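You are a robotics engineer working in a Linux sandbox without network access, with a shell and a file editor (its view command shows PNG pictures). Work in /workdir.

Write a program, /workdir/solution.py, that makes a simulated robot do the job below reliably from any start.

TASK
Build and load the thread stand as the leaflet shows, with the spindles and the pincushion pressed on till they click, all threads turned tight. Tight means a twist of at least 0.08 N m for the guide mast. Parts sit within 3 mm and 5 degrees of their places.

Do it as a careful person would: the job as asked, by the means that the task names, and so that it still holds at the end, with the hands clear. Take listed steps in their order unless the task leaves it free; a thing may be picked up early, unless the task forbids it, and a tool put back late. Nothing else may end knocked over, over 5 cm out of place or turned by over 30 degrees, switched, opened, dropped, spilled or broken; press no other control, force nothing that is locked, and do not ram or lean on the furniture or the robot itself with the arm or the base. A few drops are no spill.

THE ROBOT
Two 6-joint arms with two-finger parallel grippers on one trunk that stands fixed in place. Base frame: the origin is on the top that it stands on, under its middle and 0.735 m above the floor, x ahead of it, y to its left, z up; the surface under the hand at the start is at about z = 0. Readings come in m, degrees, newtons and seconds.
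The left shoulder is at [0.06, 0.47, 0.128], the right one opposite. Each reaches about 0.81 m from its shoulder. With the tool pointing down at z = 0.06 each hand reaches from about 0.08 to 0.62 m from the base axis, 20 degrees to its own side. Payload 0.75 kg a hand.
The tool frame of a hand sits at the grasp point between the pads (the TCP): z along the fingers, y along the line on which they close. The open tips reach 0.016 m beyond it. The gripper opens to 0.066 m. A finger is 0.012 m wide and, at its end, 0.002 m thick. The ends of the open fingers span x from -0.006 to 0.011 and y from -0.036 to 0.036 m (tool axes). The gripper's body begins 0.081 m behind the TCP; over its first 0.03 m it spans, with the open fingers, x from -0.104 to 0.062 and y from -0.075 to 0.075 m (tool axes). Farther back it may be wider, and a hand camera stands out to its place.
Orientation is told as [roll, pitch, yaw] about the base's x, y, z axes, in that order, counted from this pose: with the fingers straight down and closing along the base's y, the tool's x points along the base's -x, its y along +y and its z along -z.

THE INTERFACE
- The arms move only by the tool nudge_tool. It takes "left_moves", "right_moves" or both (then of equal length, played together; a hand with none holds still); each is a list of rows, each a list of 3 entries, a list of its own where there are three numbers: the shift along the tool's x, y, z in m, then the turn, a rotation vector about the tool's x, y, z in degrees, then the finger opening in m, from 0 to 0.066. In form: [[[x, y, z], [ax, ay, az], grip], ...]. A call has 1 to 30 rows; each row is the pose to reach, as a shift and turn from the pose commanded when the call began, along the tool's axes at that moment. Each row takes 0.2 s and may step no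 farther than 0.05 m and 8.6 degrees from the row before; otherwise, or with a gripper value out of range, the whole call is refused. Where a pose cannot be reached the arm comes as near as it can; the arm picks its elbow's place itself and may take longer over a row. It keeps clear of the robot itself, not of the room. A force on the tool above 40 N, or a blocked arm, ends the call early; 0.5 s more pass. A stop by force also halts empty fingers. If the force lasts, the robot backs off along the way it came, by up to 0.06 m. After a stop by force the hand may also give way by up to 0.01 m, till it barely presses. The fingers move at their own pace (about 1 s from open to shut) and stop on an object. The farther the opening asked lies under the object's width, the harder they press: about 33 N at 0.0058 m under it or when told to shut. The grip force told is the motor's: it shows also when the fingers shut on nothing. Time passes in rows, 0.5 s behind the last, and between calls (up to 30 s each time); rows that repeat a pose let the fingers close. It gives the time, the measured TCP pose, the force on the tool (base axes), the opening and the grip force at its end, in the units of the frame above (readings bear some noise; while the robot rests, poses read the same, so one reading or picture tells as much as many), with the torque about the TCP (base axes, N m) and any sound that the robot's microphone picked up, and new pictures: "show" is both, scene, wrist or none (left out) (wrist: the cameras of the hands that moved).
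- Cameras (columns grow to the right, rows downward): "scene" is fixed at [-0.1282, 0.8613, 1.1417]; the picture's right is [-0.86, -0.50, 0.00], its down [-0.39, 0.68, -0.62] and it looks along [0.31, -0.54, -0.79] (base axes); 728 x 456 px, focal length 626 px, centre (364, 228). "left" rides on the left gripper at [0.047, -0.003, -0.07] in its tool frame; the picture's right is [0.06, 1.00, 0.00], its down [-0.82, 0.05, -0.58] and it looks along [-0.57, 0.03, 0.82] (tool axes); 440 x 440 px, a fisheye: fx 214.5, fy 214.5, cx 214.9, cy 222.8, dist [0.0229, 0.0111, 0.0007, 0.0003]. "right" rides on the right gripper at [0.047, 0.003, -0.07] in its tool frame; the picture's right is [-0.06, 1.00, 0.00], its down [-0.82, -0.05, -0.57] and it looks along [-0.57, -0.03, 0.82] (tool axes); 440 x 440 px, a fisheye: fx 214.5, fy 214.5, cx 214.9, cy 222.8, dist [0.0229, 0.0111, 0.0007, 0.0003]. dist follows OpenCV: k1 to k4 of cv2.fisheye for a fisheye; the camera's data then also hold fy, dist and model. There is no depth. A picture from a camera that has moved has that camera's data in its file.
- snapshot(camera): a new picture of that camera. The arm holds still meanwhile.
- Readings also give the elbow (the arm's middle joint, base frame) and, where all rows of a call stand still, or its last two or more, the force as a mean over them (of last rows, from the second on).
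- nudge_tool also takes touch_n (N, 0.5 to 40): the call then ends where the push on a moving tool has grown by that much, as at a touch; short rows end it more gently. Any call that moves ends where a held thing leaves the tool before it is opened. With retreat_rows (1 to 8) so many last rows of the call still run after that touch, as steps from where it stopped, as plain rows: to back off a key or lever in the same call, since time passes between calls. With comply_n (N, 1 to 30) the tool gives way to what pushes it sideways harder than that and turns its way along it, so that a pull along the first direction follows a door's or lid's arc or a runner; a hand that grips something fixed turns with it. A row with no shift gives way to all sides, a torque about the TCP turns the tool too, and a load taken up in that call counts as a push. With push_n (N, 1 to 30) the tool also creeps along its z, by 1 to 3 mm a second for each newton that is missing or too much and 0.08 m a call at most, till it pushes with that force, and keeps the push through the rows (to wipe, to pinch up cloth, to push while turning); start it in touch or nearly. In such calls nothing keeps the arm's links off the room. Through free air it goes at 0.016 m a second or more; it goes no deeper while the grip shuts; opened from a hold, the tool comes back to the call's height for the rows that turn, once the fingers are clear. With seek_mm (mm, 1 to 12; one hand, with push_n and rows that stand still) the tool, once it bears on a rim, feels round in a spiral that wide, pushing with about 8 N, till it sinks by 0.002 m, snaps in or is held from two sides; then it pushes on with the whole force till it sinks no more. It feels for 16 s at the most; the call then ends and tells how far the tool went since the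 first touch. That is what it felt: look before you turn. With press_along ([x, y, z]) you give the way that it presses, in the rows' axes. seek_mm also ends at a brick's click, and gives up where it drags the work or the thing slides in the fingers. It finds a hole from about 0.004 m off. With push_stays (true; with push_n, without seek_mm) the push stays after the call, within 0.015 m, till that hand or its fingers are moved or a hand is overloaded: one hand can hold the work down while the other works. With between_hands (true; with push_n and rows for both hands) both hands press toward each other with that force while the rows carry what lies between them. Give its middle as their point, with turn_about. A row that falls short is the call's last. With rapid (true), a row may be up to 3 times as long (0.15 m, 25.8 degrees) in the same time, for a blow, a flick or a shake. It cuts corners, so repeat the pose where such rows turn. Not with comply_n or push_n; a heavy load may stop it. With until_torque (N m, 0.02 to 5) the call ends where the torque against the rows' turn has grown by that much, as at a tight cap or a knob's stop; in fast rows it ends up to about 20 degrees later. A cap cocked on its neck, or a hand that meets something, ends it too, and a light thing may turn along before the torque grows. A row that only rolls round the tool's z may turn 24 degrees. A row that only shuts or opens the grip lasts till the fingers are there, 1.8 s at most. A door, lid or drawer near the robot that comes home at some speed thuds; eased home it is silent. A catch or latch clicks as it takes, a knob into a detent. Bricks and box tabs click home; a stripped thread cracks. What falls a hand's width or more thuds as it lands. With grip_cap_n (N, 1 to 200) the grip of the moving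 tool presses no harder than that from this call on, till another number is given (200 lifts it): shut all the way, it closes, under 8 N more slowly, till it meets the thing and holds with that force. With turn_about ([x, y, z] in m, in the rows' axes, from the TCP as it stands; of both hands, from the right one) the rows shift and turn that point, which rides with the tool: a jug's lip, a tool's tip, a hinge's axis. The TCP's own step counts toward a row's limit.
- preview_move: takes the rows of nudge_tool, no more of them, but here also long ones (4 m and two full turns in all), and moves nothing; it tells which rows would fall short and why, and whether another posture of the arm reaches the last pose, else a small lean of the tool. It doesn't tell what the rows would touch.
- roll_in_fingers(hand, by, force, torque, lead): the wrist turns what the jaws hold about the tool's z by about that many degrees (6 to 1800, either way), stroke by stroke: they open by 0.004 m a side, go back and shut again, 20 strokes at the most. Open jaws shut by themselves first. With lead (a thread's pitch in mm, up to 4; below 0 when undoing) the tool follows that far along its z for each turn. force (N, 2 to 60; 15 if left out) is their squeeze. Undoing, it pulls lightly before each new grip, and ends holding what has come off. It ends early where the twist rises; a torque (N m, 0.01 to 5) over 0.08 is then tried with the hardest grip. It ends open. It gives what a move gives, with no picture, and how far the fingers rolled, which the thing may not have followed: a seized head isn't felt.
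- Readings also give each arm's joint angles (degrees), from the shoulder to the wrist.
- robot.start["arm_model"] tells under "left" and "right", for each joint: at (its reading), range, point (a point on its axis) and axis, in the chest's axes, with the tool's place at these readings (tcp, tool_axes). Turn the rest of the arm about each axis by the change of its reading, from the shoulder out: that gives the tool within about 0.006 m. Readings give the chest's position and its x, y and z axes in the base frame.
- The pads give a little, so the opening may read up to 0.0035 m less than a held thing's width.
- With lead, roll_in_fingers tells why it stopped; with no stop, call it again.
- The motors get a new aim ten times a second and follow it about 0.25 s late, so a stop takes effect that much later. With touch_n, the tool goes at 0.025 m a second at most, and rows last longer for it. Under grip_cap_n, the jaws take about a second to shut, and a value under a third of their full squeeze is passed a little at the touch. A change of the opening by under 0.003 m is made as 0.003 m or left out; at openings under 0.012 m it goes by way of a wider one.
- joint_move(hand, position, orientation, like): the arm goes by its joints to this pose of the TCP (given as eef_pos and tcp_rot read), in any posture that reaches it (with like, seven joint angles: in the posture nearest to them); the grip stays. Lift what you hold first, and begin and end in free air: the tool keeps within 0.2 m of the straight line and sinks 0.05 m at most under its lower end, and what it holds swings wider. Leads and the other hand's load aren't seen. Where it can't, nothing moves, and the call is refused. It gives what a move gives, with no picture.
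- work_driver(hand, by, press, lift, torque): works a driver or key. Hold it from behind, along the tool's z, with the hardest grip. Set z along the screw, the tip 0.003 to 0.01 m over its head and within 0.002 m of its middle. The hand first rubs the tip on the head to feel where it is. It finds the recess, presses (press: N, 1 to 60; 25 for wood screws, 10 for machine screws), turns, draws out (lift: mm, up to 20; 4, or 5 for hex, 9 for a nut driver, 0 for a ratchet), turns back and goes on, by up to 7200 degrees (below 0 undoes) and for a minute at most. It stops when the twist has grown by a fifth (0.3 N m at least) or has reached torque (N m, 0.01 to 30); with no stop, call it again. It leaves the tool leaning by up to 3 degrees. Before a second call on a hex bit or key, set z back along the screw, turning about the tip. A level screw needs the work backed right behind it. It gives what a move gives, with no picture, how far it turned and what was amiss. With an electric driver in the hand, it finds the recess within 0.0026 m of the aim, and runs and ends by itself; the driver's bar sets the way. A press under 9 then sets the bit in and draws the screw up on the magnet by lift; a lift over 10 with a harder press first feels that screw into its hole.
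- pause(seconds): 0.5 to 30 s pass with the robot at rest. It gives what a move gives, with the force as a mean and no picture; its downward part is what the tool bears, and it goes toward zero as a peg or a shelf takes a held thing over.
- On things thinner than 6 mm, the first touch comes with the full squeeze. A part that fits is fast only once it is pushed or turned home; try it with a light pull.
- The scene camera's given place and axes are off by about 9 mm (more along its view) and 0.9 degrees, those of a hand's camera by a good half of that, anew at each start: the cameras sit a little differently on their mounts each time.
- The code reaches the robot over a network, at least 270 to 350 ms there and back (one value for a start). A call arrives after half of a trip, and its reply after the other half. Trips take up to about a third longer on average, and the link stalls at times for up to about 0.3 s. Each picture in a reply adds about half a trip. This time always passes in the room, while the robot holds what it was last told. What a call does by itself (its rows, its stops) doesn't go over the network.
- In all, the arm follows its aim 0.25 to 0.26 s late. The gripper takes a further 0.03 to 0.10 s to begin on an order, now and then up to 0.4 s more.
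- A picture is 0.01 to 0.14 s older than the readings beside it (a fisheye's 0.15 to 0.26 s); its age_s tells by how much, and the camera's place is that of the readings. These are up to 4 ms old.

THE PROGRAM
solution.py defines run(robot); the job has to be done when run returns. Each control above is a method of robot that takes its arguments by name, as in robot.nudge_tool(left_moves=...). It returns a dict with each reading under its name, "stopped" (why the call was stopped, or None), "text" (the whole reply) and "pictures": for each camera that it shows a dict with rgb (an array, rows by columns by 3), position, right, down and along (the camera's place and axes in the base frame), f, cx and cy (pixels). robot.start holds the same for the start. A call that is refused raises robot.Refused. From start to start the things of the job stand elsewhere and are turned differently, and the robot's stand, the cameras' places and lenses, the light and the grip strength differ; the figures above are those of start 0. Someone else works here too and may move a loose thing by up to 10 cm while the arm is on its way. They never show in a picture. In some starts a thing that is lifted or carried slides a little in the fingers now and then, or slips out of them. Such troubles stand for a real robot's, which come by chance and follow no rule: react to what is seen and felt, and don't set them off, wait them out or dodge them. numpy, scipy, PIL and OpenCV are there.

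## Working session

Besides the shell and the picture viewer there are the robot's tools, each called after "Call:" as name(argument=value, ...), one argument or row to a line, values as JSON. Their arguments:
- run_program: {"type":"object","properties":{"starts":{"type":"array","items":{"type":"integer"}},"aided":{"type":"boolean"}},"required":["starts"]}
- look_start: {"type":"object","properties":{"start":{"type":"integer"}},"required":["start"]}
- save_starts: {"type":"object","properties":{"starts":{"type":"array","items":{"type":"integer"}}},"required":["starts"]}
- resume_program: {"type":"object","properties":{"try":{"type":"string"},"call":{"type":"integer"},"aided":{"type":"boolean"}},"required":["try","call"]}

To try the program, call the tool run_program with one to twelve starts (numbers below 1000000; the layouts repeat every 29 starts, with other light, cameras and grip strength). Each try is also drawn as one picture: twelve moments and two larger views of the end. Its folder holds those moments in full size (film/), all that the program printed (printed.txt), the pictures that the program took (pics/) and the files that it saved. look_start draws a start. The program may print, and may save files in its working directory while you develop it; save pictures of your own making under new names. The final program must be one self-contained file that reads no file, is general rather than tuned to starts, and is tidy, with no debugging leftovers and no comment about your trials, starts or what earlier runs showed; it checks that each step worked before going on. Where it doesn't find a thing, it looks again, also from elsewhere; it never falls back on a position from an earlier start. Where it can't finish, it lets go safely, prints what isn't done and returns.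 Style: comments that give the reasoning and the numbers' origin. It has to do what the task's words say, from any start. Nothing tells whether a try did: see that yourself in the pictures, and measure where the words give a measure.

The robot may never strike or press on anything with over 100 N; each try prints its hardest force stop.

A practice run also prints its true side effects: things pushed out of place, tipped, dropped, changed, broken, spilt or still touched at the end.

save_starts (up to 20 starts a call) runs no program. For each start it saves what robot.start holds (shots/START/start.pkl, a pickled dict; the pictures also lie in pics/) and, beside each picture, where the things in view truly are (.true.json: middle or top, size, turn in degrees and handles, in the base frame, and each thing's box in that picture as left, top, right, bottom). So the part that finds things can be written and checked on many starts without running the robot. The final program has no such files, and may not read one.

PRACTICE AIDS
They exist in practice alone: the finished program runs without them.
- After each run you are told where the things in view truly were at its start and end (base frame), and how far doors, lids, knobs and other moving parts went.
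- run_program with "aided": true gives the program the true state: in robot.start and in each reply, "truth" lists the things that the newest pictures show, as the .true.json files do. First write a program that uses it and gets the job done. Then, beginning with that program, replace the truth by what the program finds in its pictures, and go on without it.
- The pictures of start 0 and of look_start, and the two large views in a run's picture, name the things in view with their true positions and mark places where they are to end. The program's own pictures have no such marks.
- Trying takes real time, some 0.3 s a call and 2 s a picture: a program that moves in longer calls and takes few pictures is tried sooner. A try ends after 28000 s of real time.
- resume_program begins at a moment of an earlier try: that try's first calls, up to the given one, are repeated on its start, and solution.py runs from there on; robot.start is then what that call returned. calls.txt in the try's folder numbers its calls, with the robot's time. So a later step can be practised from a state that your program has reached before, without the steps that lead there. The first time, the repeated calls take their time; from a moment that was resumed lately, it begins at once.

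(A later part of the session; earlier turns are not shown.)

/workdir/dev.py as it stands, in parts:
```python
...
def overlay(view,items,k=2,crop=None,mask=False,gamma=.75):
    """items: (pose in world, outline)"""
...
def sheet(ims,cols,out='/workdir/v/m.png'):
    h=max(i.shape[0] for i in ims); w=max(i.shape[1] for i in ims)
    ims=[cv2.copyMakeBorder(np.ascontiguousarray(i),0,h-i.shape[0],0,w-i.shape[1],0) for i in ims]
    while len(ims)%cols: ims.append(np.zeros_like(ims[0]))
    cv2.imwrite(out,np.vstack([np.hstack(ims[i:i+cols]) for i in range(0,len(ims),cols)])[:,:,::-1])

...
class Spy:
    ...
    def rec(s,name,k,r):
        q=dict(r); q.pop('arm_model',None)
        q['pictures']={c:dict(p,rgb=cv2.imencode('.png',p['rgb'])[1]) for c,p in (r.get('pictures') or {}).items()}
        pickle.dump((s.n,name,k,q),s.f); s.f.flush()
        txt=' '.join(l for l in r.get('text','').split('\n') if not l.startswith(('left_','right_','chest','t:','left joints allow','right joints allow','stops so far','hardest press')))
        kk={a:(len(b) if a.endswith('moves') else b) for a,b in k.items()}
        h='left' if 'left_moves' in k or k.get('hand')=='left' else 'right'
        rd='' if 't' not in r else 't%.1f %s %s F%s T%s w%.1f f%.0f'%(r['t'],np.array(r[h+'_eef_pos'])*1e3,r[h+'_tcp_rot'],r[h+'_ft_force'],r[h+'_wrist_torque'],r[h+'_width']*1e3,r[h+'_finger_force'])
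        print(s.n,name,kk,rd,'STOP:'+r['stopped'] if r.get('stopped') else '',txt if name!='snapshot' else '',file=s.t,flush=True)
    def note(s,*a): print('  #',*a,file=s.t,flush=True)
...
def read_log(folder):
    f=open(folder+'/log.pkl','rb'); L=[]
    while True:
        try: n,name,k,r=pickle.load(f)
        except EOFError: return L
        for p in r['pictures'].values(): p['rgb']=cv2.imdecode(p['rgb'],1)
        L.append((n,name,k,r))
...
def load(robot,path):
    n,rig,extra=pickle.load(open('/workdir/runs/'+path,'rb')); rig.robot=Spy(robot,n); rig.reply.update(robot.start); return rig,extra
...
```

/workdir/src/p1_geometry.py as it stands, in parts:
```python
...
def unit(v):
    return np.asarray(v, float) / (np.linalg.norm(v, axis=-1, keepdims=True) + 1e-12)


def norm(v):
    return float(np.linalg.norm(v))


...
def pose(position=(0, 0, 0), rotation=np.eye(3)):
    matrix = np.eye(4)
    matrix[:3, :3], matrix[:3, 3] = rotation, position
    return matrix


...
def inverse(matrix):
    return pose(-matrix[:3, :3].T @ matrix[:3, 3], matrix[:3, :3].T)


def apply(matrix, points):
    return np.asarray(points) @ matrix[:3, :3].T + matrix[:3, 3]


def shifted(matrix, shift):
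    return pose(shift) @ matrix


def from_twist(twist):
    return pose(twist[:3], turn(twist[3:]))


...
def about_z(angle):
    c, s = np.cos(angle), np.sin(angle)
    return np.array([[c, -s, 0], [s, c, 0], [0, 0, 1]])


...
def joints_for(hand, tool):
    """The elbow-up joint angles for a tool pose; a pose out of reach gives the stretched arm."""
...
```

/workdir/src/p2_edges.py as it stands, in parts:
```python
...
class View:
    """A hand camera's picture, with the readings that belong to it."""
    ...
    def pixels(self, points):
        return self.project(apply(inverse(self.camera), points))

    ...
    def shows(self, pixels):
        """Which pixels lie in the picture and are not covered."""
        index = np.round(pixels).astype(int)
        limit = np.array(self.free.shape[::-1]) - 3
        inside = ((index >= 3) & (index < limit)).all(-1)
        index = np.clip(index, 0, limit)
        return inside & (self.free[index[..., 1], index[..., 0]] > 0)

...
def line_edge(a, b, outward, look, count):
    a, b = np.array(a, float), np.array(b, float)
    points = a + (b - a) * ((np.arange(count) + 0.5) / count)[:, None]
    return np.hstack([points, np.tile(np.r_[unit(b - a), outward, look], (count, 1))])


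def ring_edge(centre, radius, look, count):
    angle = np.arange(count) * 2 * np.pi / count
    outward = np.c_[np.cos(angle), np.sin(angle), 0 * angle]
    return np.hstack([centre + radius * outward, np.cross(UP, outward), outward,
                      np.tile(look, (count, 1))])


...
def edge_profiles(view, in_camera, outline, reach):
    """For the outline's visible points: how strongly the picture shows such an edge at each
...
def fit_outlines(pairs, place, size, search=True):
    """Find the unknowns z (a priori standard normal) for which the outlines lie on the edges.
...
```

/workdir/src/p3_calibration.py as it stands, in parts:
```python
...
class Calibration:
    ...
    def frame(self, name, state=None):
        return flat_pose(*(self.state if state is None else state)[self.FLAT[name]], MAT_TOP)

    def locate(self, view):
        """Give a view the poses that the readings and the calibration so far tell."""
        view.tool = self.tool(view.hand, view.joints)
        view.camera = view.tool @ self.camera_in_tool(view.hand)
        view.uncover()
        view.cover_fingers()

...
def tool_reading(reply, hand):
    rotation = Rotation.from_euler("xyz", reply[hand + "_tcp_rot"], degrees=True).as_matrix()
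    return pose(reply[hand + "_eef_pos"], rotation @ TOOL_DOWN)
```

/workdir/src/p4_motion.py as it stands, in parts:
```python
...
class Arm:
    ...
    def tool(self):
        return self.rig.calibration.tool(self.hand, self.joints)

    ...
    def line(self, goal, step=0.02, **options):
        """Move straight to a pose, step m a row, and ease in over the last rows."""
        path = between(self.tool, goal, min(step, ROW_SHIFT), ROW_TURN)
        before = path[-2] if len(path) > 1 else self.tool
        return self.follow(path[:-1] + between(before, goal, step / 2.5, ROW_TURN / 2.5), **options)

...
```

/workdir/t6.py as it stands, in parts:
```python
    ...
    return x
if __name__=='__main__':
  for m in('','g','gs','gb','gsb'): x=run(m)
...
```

View /workdir/v/m.png

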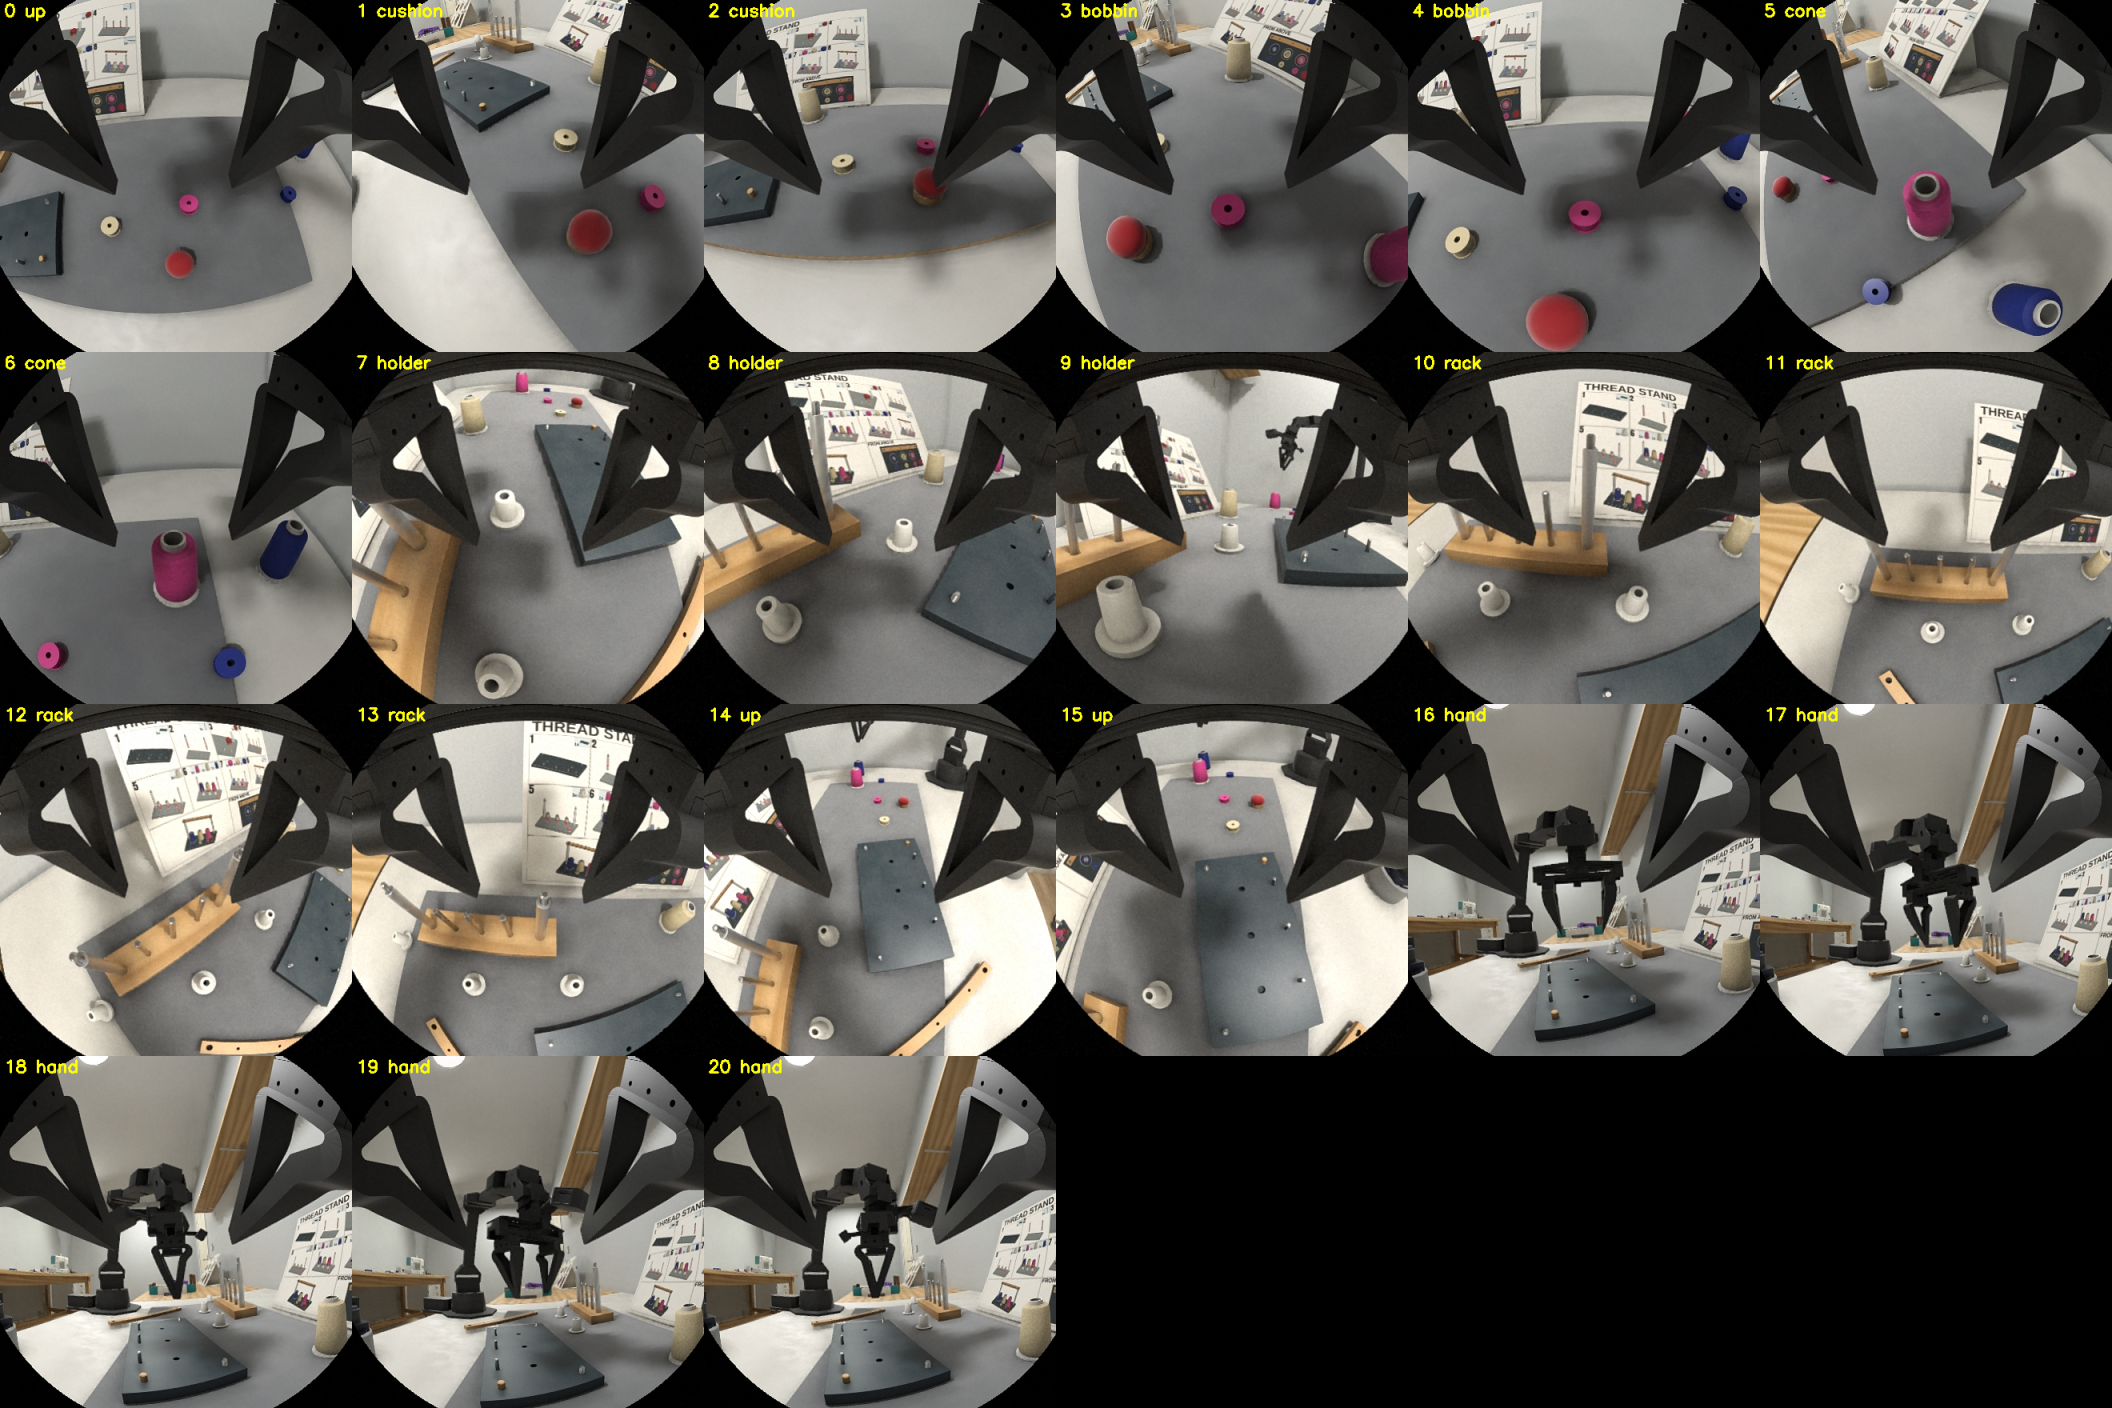

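```bash
cd /workdir
cat >> dev.py <<'E'
def side_view(v,origin,xdir,ydir,xr,yr,k=6,grid=10,gamma=.7):
    """rectify onto a plane: ranges in mm, k px/mm, y up"""
    xs=np.arange(xr[0],xr[1],1/k); ys=np.arange(yr[1],yr[0],-1/k); X,Y=np.meshgrid(xs,ys)
    uv=v.pixels(np.array(origin)+MM*(X[...,None]*np.array(xdir)+Y[...,None]*np.array(ydir))).astype(np.float32)
    im=cv2.remap(v.rgb,uv[...,0],uv[...,1],cv2.INTER_CUBIC); im=np.uint8(255*(im/255)**gamma); o=im.copy()
    for x in range(int(np.ceil(xr[0]/grid))*grid,xr[1],grid): c=int((x-xr[0])*k); cv2.line(o,(c,0),(c,9999),(0,255,255),1); cv2.putText(im,str(x),(c+2,12),0,.35,(255,255,0))
    for y in range(int(np.ceil(yr[0]/grid))*grid,yr[1],grid): c=int((yr[1]-y)*k); cv2.line(o,(0,c),(9999,c),(0,255,255),1); cv2.putText(im,str(y),(0,c-2),0,.35,(255,255,0))
    return cv2.addWeighted(im,.8,o,.2,0)
E
cat > t11.py <<'E'
from dev import *
V=pickle.load(open('runs/010_start4/views.pkl','rb')); L=read_log('runs/010_start4')
n,rig,_=pickle.load(open('runs/009_start4/cp_moved.pkl','rb')); cal=rig.calibration
R=[r for n,name,k,r in L if 'right_moves' in k][-5:]
ims=[]
for i,ax in((16,1),(18,0),(20,0)):
    T=cal.tool('left',joints_for('left',tool_reading(R[i-16],'left')))
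    ims.append(side_view(V[i][1],T[:3,3],T[:3,ax],-T[:3,2],(-120,120),(-30,260),2.7,20,.45))
sheet(ims,3)
E
python3 t11.py
```

```text
(no output)
```

View /workdir/v/m.png

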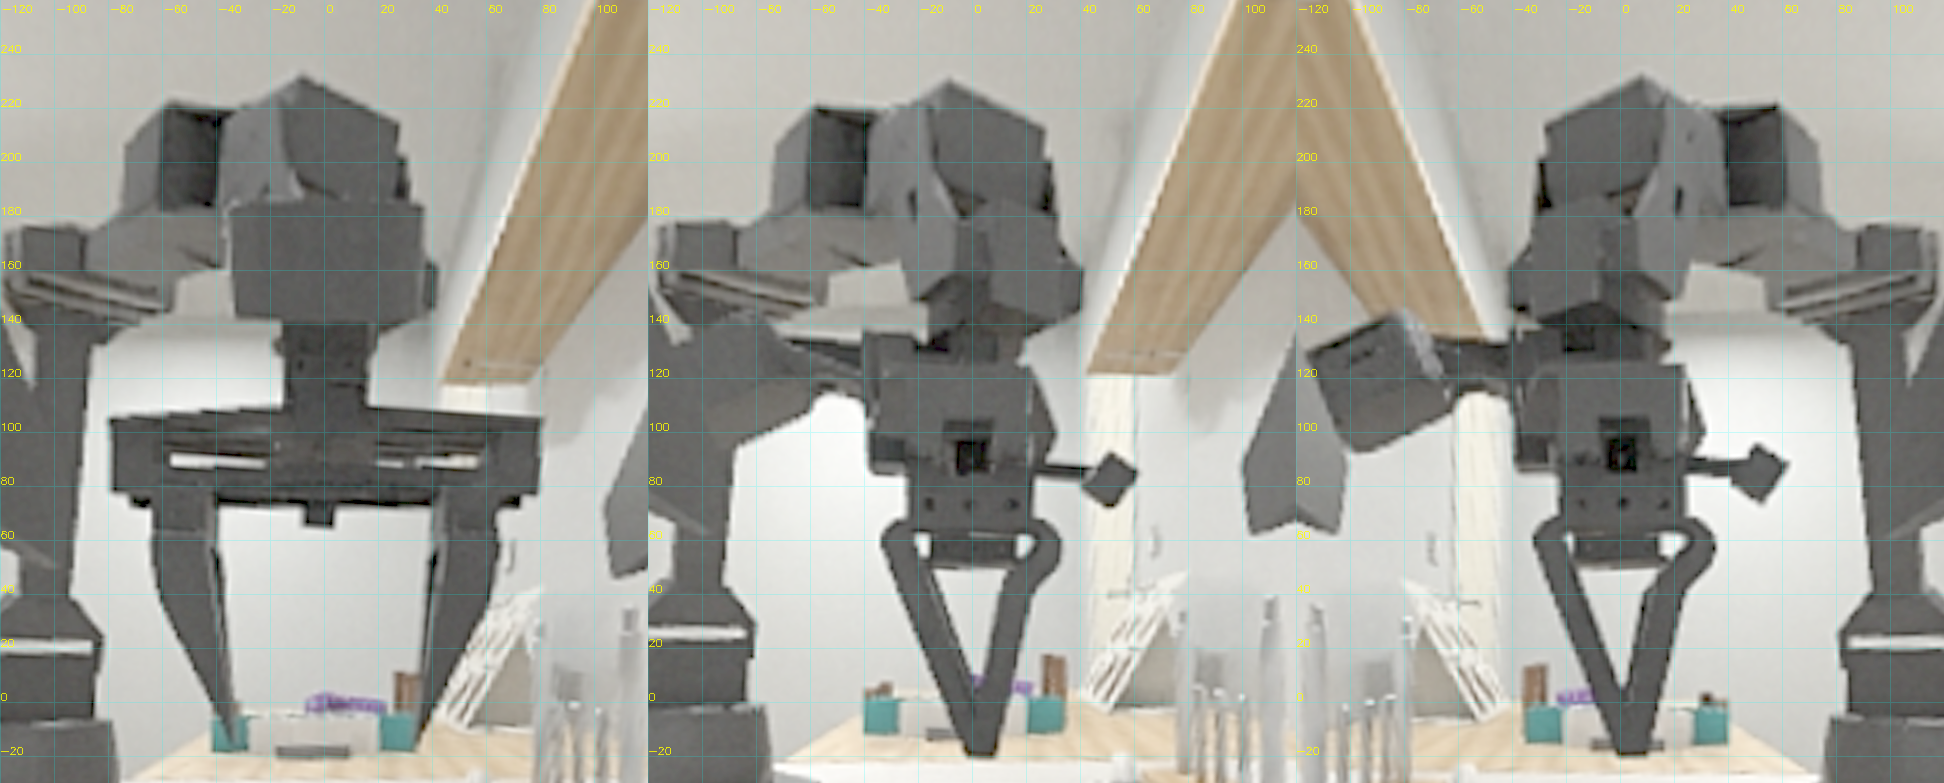

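```bash
cd /workdir
cat > t12.py <<'E'
from dev import *
V=[v for t,v in pickle.load(open('runs/010_start4/views.pkl','rb'))]
def px(i,x,y): return np.array([439-x/.8,439-y/.8])
def tri(*obs):
    A=np.zeros((3,3)); b=np.zeros(3)
    for i,x,y in obs:
        d=V[i].ray(px(i,x,y)); P=np.eye(3)-np.outer(d,d); A+=P; b+=P@V[i].camera[:3,3]
    return np.linalg.solve(A,b)
P={'cone':tri((5,1926-1760,185),(6,175,540-352)),'holder':tri((7,505-352,496-352),(8,903-704,523-352),(9,1228-1056,526-352)),'holder2':tri((7,492-352,684-352),(8,767-704,604-352),(9,1114-1056,583-352)),
 'bobbin':tri((3,1228-1056,208),(4,1584-1408,213),(0,188,203)),'bob2':tri((1,566-352,137),(2,843-704,161),(4,1459-1408,239)),'cush':tri((0,180,263),(1,590-352,231),(3,1126-1056,237),(4,1557-1408,322)),
 'mast':tri((10,1591-1408,437-352),(13,544-352,895-704),(8,816-704,404-352)),'beige':tri((16,1738-1408,937-704),(13,690-352,905-704))}
for k,p in P.items(): print(k,p/MM)
ims=[]
def sv(i,p,w,h0,h1,k):
    e=V[i].camera[:3,3]-p; x=unit(np.cross(UP,e)); ims.append(side_view(V[i],(p[0],p[1],MAT_TOP),x,UP,(-w,w),(h0,h1),k,5 if k>5 else 10))
sv(6,P['cone'],32,-10,80,7); sv(16,P['beige'],32,-10,80,7); sv(10,P['mast'],30,0,165,3.8); sv(10,P['mast'],20,125,165,11)
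sv(9,P['holder2'],25,-12,40,9); sv(9,P['holder'],25,-12,40,9); sv(3,P['cush'],25,-15,40,9); sv(2,P['bob2'],25,-15,30,9)
sheet(ims,4)
E
python3 t12.py
```

```text
cone [ 426.55 -340.85   81.44]
holder [390.83 187.02  37.54]
holder2 [381.14 333.96  38.69]
bobbin [ 344.77 -218.57   17.42]
bob2 [ 317.19 -113.26   18.43]
cush [ 264.86 -202.04   26.17]
mast [463.32 238.83 158.82]
beige [492.12 -24.36  76.87]
```

View /workdir/v/m.png

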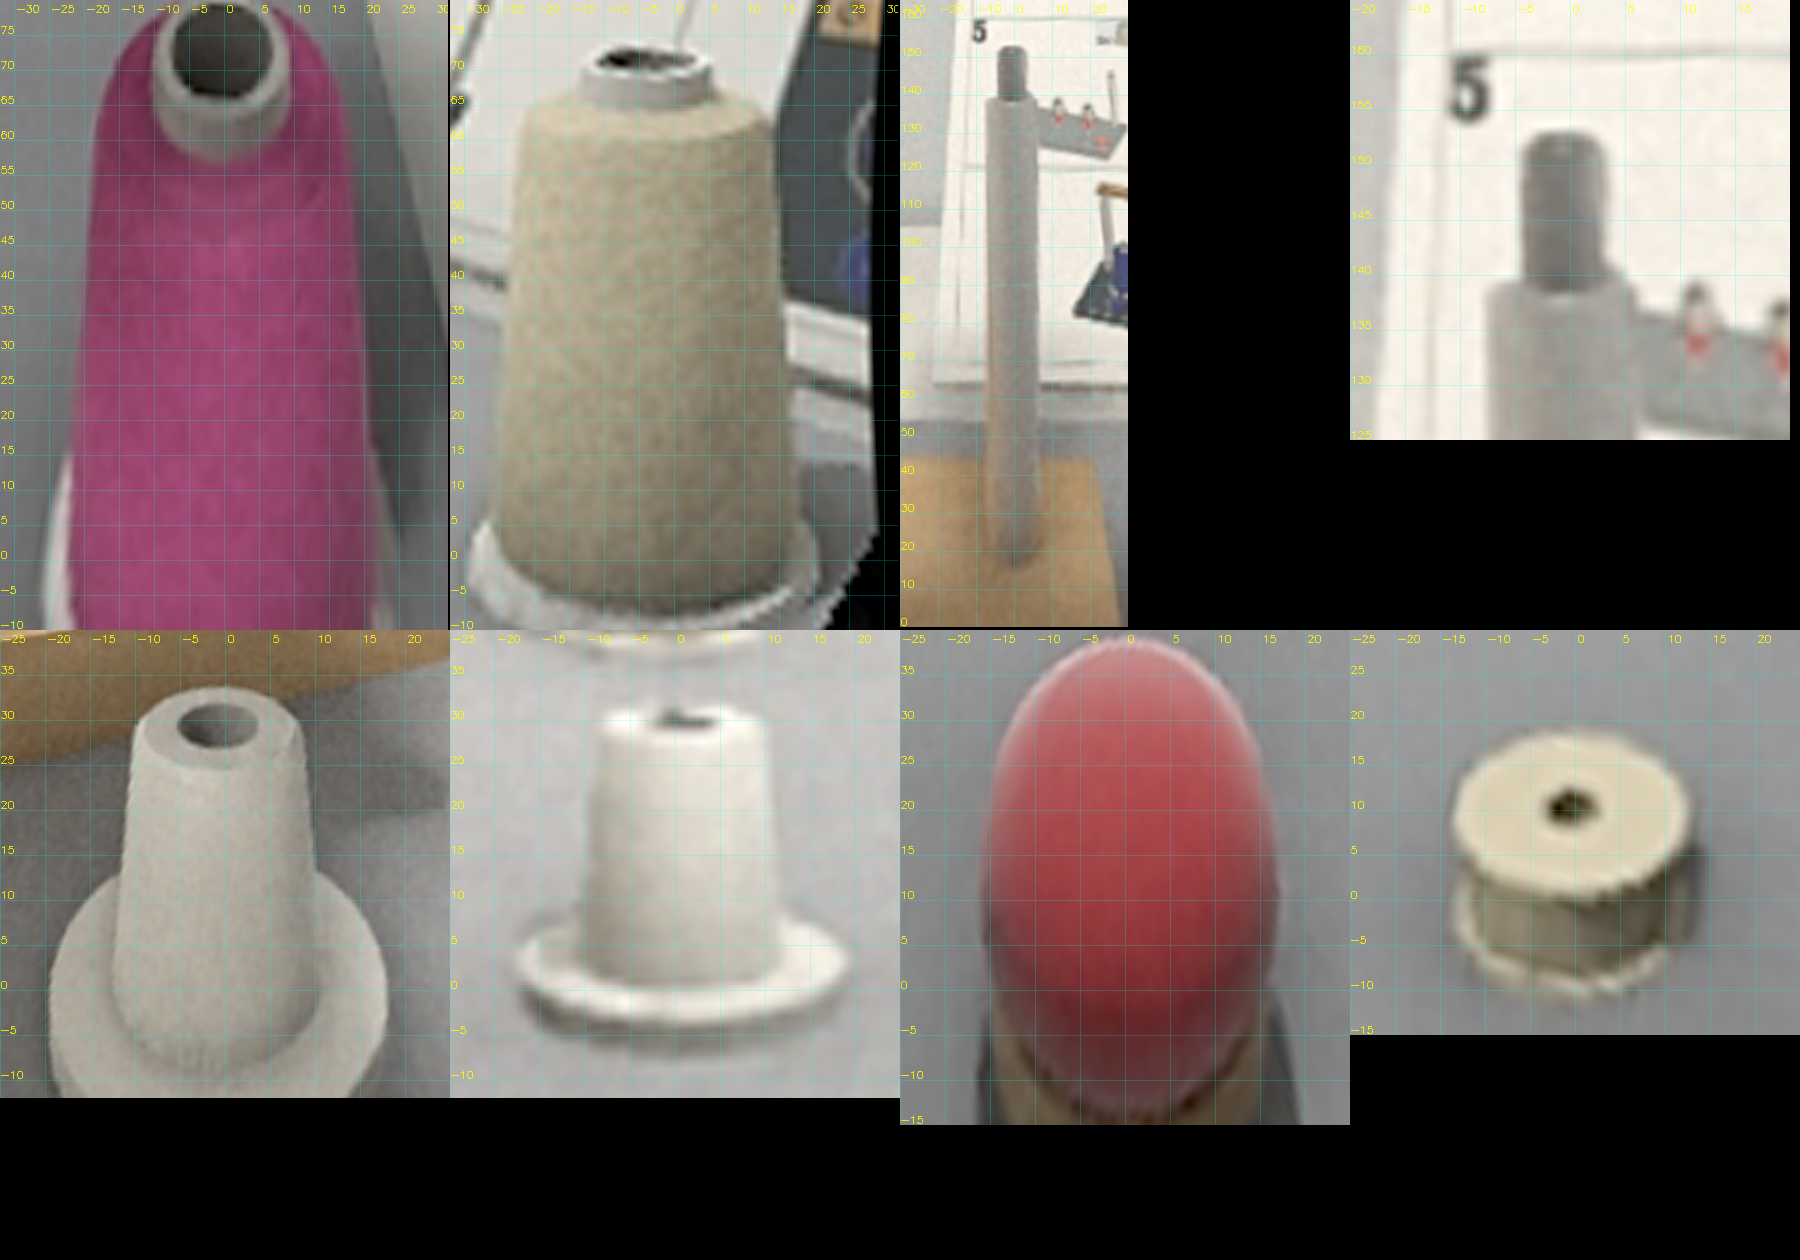

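```bash
cd /workdir && cat > src/p2b_shapes.py <<'E'
class Round:
    """A turned shape: (radius, height) corners in mm from the foot up, and how its
    silhouette looks. rings are further circles in it: (radius, height, look)."""

    def __init__(self, profile, look, rings=(), spacing=2.5):
        corners = MM * np.array([(0, profile[0][1]), *profile, (0, profile[-1][1])], float)
        self.radii, self.heights = corners.T
        self.look, self.spacing = look, spacing * MM
        rise = unit(np.diff(corners, axis=0))
        self.normals = np.c_[rise[:, 1], -rise[:, 0]]  # of each face: outward and upward parts
        # Each convex corner is a circle, of which a stretch can be part of the silhouette.
        circles = [(self._circle(*corners[i + 1], look), self.normals[i], self.normals[i + 1])
                   for i in range(len(rise) - 1)
                   if rise[i, 0] * rise[i + 1, 1] - rise[i, 1] * rise[i + 1, 0] > 1e-3]
        self.circles = np.vstack([points for points, _, _ in circles])
        self.faces = [np.vstack([c[0][:, 6:9] * c[k][0] + UP * c[k][1] for c in circles]) for k in (1, 2)]
        self.rings = np.vstack([np.zeros((0, 13))] + [self._circle(MM * r, MM * z, ring_look)
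                                                      for r, z, ring_look in rings])

    def _circle(self, radius, height, look):
        return ring_edge(height * UP, radius, look, max(12, int(2 * np.pi * radius / self.spacing)))

    def radius_at(self, height):
        return np.interp(height, self.heights + 1e-9 * np.arange(len(self.heights)), self.radii, 0, 0)

    def _hidden(self, points, eye, beyond):
        """Whether the shape lies before these points, or with beyond, anywhere on their rays."""
        steps = 3 * self.radii.max() * np.linspace(-1 if beyond else 0.02, 1, 41) ** 3
        probes = points[:, None] + steps[:, None] * unit(eye - points)[:, None]
        return (np.hypot(probes[..., 0], probes[..., 1]) < self.radius_at(probes[..., 2]) - 0.3 * MM).any(1)

    def outline(self, eye):
        rim = self.circles.copy()
        facing = [((eye - rim[:, :3]) * normals).sum(1) for normals in self.faces]
        rim[:, 6:9] = unit(self.faces[0] * abs(facing[1])[:, None] + self.faces[1] * abs(facing[0])[:, None])
        edges = [rim[facing[0] * facing[1] < 0]]
        bearing, distance = np.arctan2(eye[1], eye[0]), np.hypot(eye[0], eye[1]) + 1e-9
        for i, (outward, upward) in enumerate(self.normals):
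            radii, heights = self.radii[i:i + 2], self.heights[i:i + 2]
            count = int(round(np.hypot(np.ptp(radii), np.ptp(heights)) / self.spacing))
            if outward < 0.05 or not count:
                continue
            cosine = (radii[0] - upward / outward * (eye[2] - heights[0])) / distance
            for side in (1, -1) if abs(cosine) < 1 else ():
                radial = about_z(bearing + side * np.arccos(cosine))[:, 0]
                ends = radii[:, None] * radial + heights[:, None] * UP
                edges.append(line_edge(*ends, outward * radial + upward * UP, self.look, min(count, 24)))
        edges = np.vstack(edges)
        edges = edges[~self._hidden(edges[:, :3], eye, True)]
        return np.vstack([edges, self.rings[~self._hidden(self.rings[:, :3], eye, False)]])


E
python3 - <<'E'
s=open('/workdir/dev.py').read()
print(sorted(__import__('glob').glob('/workdir/src/p*.py')))
E
cat > t13.py <<'E'
from dev import *
from scipy.optimize import minimize
V=[v for t,v in pickle.load(open('runs/010_start4/views.pkl','rb'))]
def fit_shape(make,theta,inst,names,iters=4):
    """inst: list of (pose, [views]); per-view small shifts are refit each round"""
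    theta=np.array(theta,float); inst=[[(M.copy(),v) for v in vs] for M,vs in inst]; items=[x for l in inst for x in l]
    for it in range(iters):
        S=make(*theta)
        for k,(M,v) in enumerate(items):
            sp=np.array([2,2,.3])*MM*(1 if it==0 else .4); C=inverse(v.camera)
            f=fit_outlines([(v,S.outline)],lambda z:[C@shifted(M,sp*z)],3,it==0); items[k]=(shifted(M,sp*f.z),v)
        def score(t):
            S=make(*t); s=0
            for M,v in items:
                st,_=edge_profiles(v,inverse(v.camera)@M,S.outline,1); s+=np.tanh(np.maximum(st[:,1:4].mean(1),0)/.15).mean() if len(st) else 0
            return s
        for step in(.4,.2,.1):
            for j in range(len(theta)):
                c=[theta+np.eye(len(theta))[j]*step*k for k in(-2,-1,0,1,2)]; theta=c[int(np.argmax([score(t) for t in c]))]
    print(dict(zip(names.split(),theta.round(1).tolist())))
    S=make(*theta)
    return [overlay(v,[(M,S.outline)],5,(*v.pixels(apply(M,(0,0,S.heights.max()/2))),36)) if S.heights.max()<.04 else overlay(v,[(M,S.outline)],2.5,(*v.pixels(apply(M,(0,0,S.heights.max()/2))),72)) for M,v in items]
def P(x,y,z=9): return pose(np.array([x,y,z])*MM)
PINK=(-.45,.8,-.2,0); RED=(-.8,.5,.3,0); BEIGE=(-.9,0,.9,0); WOOD=(-.8,0,.8,0); BLUE=(.6,.3,-.9,0)
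ims=[]
if __name__=='__main__':
  ims+=fit_shape(lambda r0,r1,z1,r2,z2,rb,zt:Round([(r0,3),(r1,z1),(r2,z2)],PINK,[(rb,zt,DARKER)]),[21.5,17.5,61,12,65,7,72],[(P(427,-341),[V[5],V[6]])],'r0 r1 z1 r2 z2 rb zt')
  ims+=fit_shape(lambda r0,z0,r1,r2,z2,rb:Round([(r0,0),(r0,z0),(r1,z0),(r2,z2)],BRIGHTER,[(rb,z2,DARKER)]),[18,3,11.5,9.3,30,4.5],[(P(391,187),[V[7],V[8],V[10]]),(P(381,334),[V[7],V[8],V[9],V[10]])],'r0 z0 r1 r2 z2 rb')
  ims+=fit_shape(lambda r0,z0,rb:Round([(r0,0),(r0,z0)],PINK,[(rb,z0,DARKER)]),[12.5,11,3.2],[(P(344.5,-218.5),[V[3],V[4],V[1]])],'r0 z0 rb')
  ims+=fit_shape(lambda r,h,zc:Round([(r*np.cos(a),zc+h*np.sin(a)) for a in np.linspace(-.7,1.4,8)],RED),[16.5,12,16],[(P(265,-202),[V[1],V[3],V[4],V[0]])],'r h zc')
  sheet(ims,6)
E
python3 t13.py
```

```text
['/workdir/src/p1_geometry.py', '/workdir/src/p2_edges.py', '/workdir/src/p2b_shapes.py', '/workdir/src/p3_calibration.py', '/workdir/src/p4_motion.py']
{'r0': 21.8, 'r1': 18.1, 'z1': 60.7, 'r2': 6.4, 'z2': 59.4, 'rb': 7.6, 'zt': 70.0}
{'r0': 17.6, 'z0': 4.8, 'r1': 12.1, 'r2': 8.8, 'z2': 29.6, 'rb': 4.3}
{'r0': 12.7, 'z0': 11.0, 'rb': 2.8}
{'r': 16.0, 'h': 14.0, 'zc': 15.5}
```

View /workdir/v/m.png

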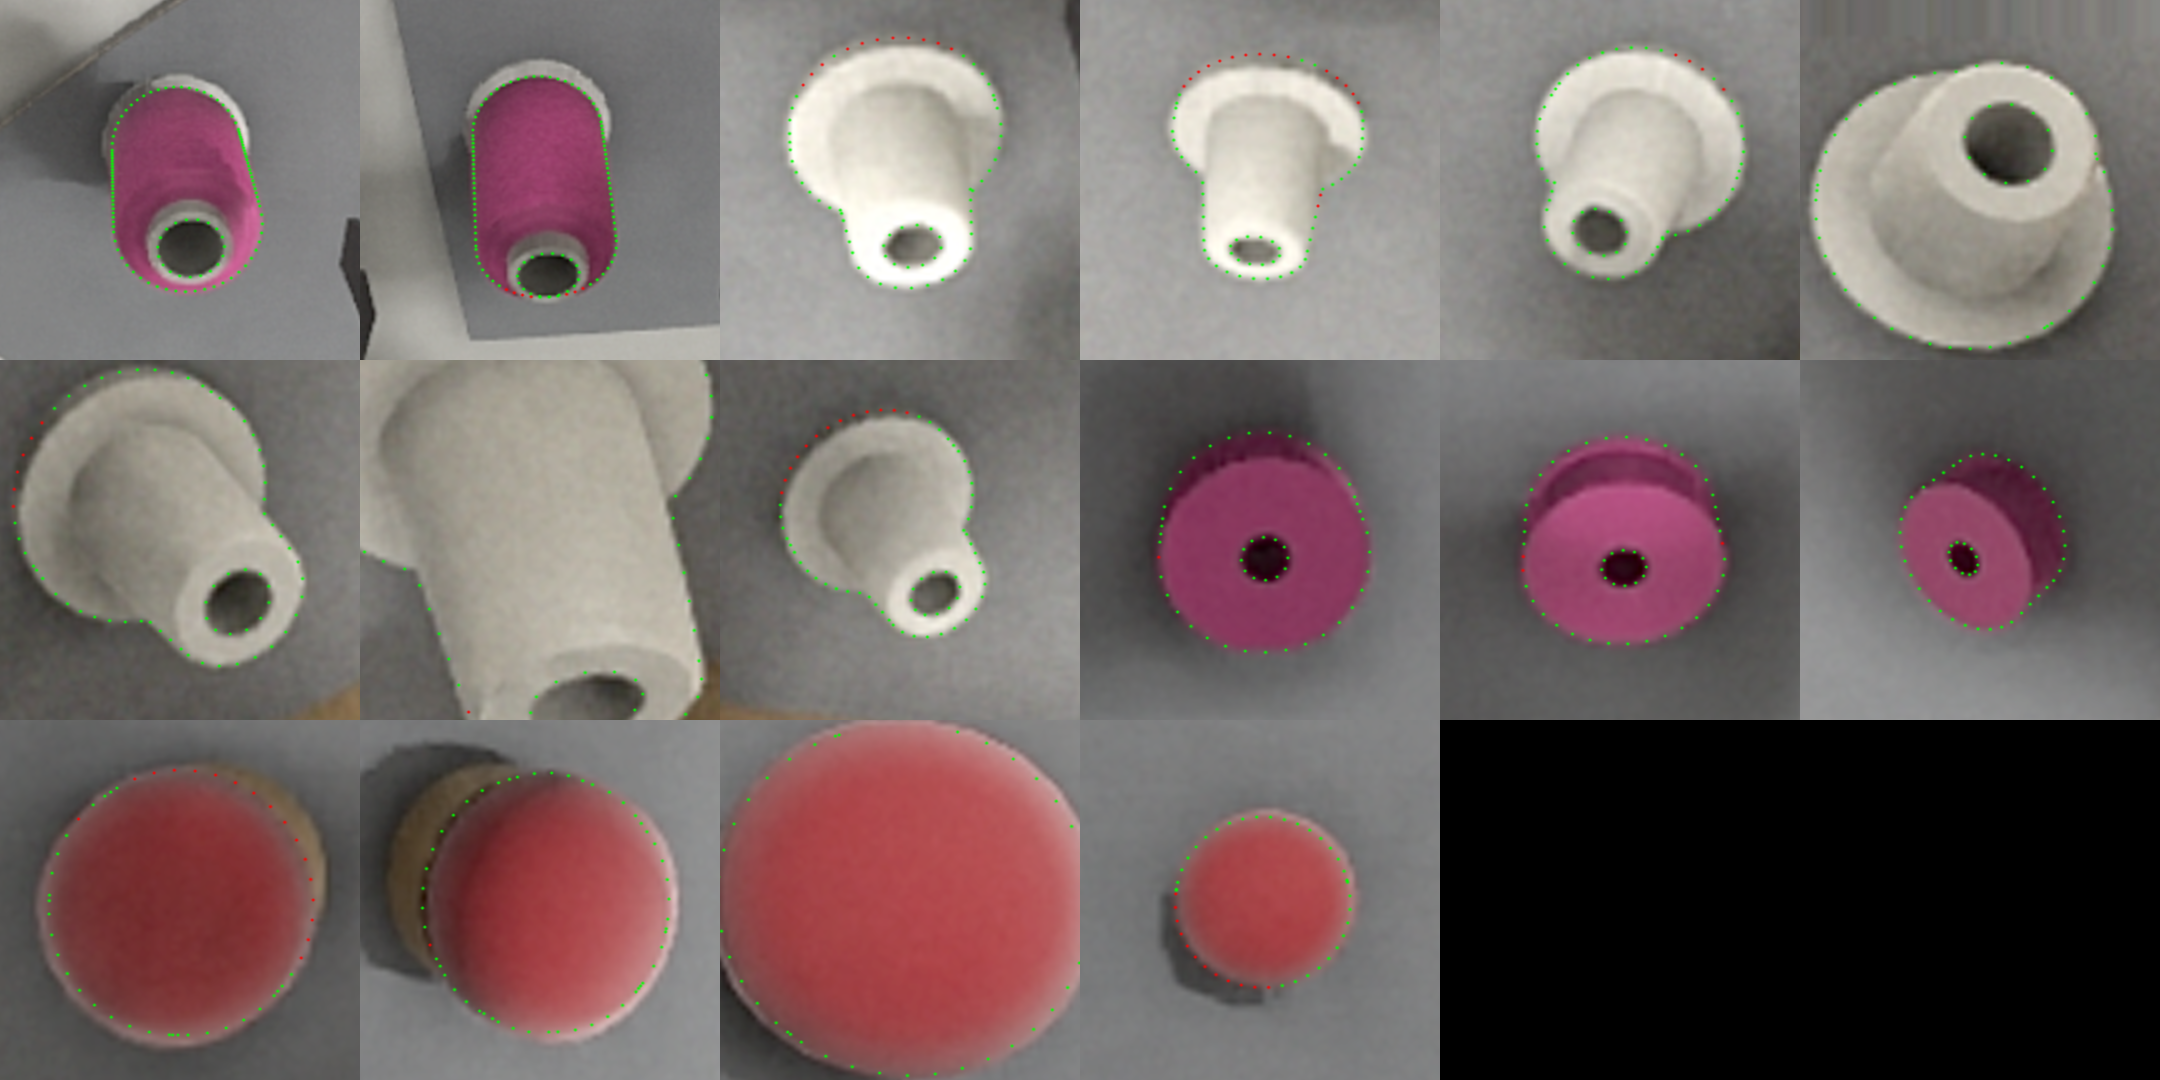

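```bash
cd /workdir
cat > t14.py <<'E'
from dev import *
V=[v for t,v in pickle.load(open('runs/010_start4/views.pkl','rb'))]
n,rig,_=pickle.load(open('runs/009_start4/cp_moved.pkl','rb')); cal=rig.calibration; F=cal.frame('plate')
items=[(V[i],F) for i in(1,7,8,12,14,15,16)]
for run,cp in(('009','cal'),('007','cal')):
    n,rig,_=pickle.load(open(f'runs/{run}_start4/cp_{cp}.pkl','rb')); cal=rig.calibration; w={}
    for n,name,k,r in read_log(f'runs/{run}_start4'):
        w.update(r)
        if name=='snapshot' and k['camera']!='scene' and (n in(14,16,35,37,45,53) if run=='009' else n in(45,47)):
            h=k['camera']; v=View(h,r['pictures'][h],w[h+'_width'],cal.mount[h]); cal.locate(v); items.append((v,cal.frame('plate')))
out=[]
for v,F in items:
    C=inverse(v.camera)@F; sp=np.r_[[2*MM]*3,[.5*DEG]*3]; f=fit_outlines([(v,plate_outline)],lambda z:[C@from_twist(sp*z)],6); v.camera=inverse(C@from_twist(sp*f.z)); print(v.hand,f.found,f.seen,(sp*f.z)*[1e3,1e3,1e3,57,57,57]); out.append(v)
pickle.dump(out,open('v/plate_views.pkl','wb'))
ims=[]
for P in(STUDS[0],STUDS[1],PEG,PINS[0],PINS[2]):
    c=[v for v in out if v.shows(v.pixels(P+np.array([[0,0,0],[0,0,.015]]))).all()]
    c=sorted(c,key=lambda v:norm(v.camera[:3,3]-P))[:5]
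    for v in c:
        e=v.camera[:3,3]-P; ims.append(side_view(v,P,unit(np.cross(UP,e)),UP,(-10,10),(-8,22),9,5,.55)); cv2.putText(ims[-1],'az%d el%d'%(np.degrees(np.arctan2(e[1],e[0])),np.degrees(np.arcsin(unit(e)[2]))),(20,260),0,.5,(255,255,0))
sheet(ims,10)
E
python3 t14.py
```

```text
right [137.] [138] [ 0.69 -0.01  0.12 -0.06 -0.01  0.29]
left [116.] [131] [ 0.66 -0.4  -0.17 -0.09 -0.02  0.16]
left [57.] [68] [-0.52  2.07  1.44 -0.56  0.19 -0.21]
left [129.] [138] [ 0.83 -0.46 -0.43  0.14 -0.09  0.11]
left [145.] [172] [-0.42  1.16  2.2  -0.26  0.76 -0.19]
left [135.] [172] [ 0.38  0.2   0.24 -0.24  0.34 -0.02]
right [142.] [180] [ 2.21  0.31  0.01 -0.07  0.22  0.16]
left [161.] [168] [ 0.15 -0.17 -0.07 -0.03 -0.01  0.01]
left [103.] [103] [-0.27  0.91 -0.61 -0.04 -0.03  0.03]
right [151.] [164] [ 0.24 -0.08 -0.11 -0.12 -0.07 -0.05]
right [102.] [115] [ 0.44  0.82 -0.   -0.21 -0.18 -0.07]
left [90.] [108] [-1.29  1.72  1.61 -0.6   0.29 -0.41]
right [95.] [125] [ 2.49  0.5  -1.09 -0.18 -0.03 -0.13]
right [94.] [111] [ 0.15  0.63 -0.53  0.01 -0.13 -0.01]
right [80.] [94] [ 0.11  0.81 -0.44  0.04 -0.13 -0.03]
```

View /workdir/v/m.png

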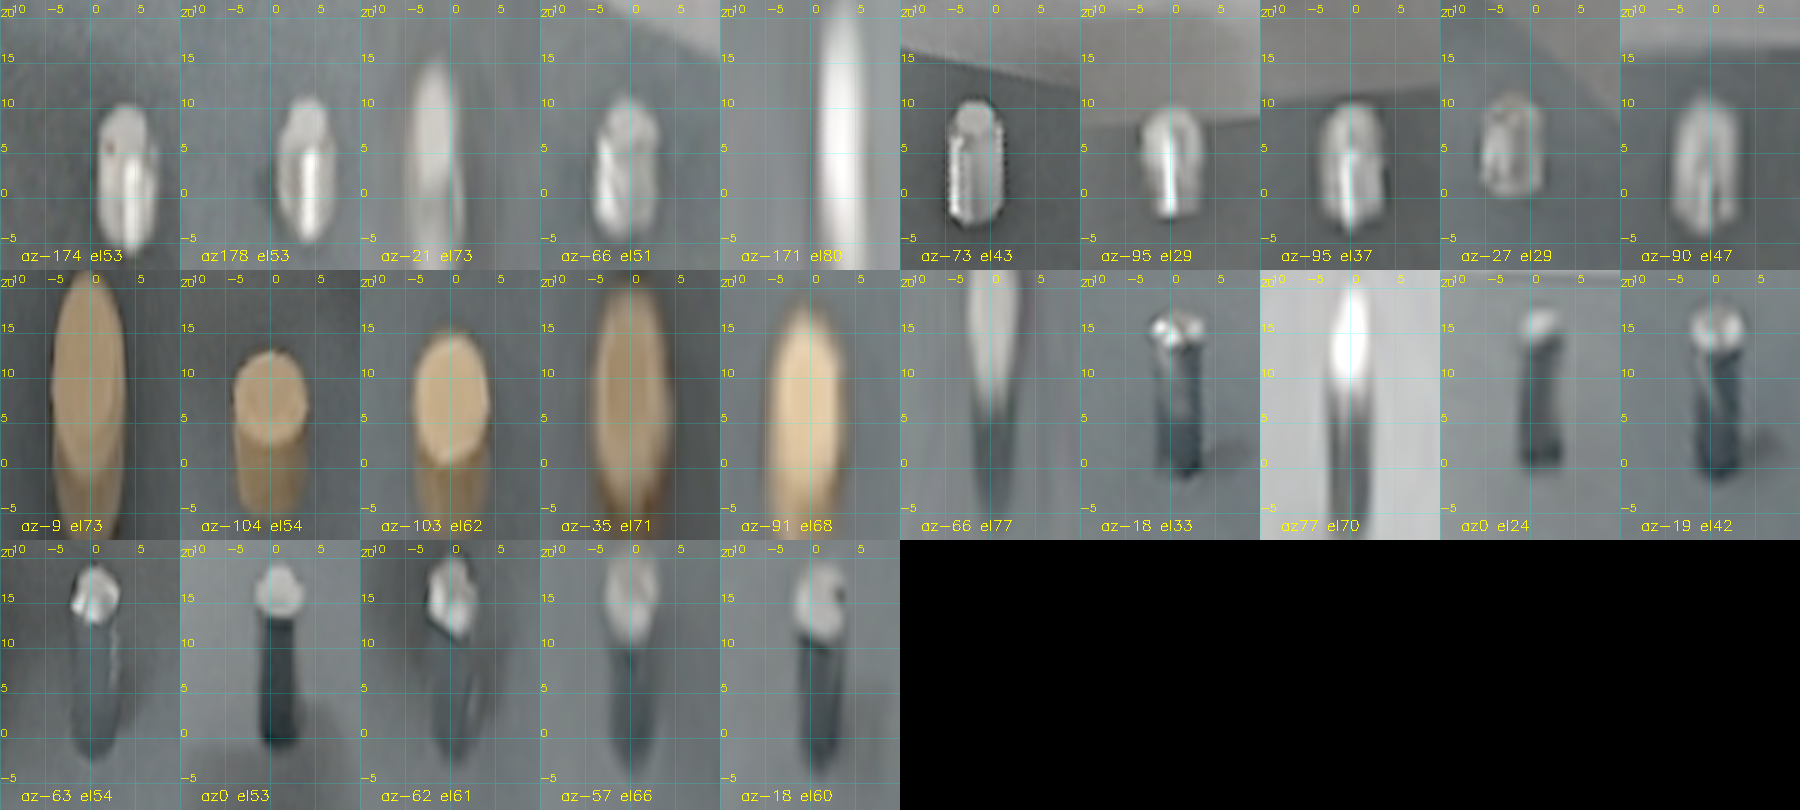

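```bash
cd /workdir && cat > t15.py <<'E'
from dev import *
V=pickle.load(open('v/plate_views.pkl','rb'))
sheet([overlay(V[i],[(np.eye(4),plate_outline)],2,(*V[i].pixels(np.zeros(3)),170)) for i in(2,4,5,6,11,12)],3)
E
python3 t15.py
```

```text
(no output)
```

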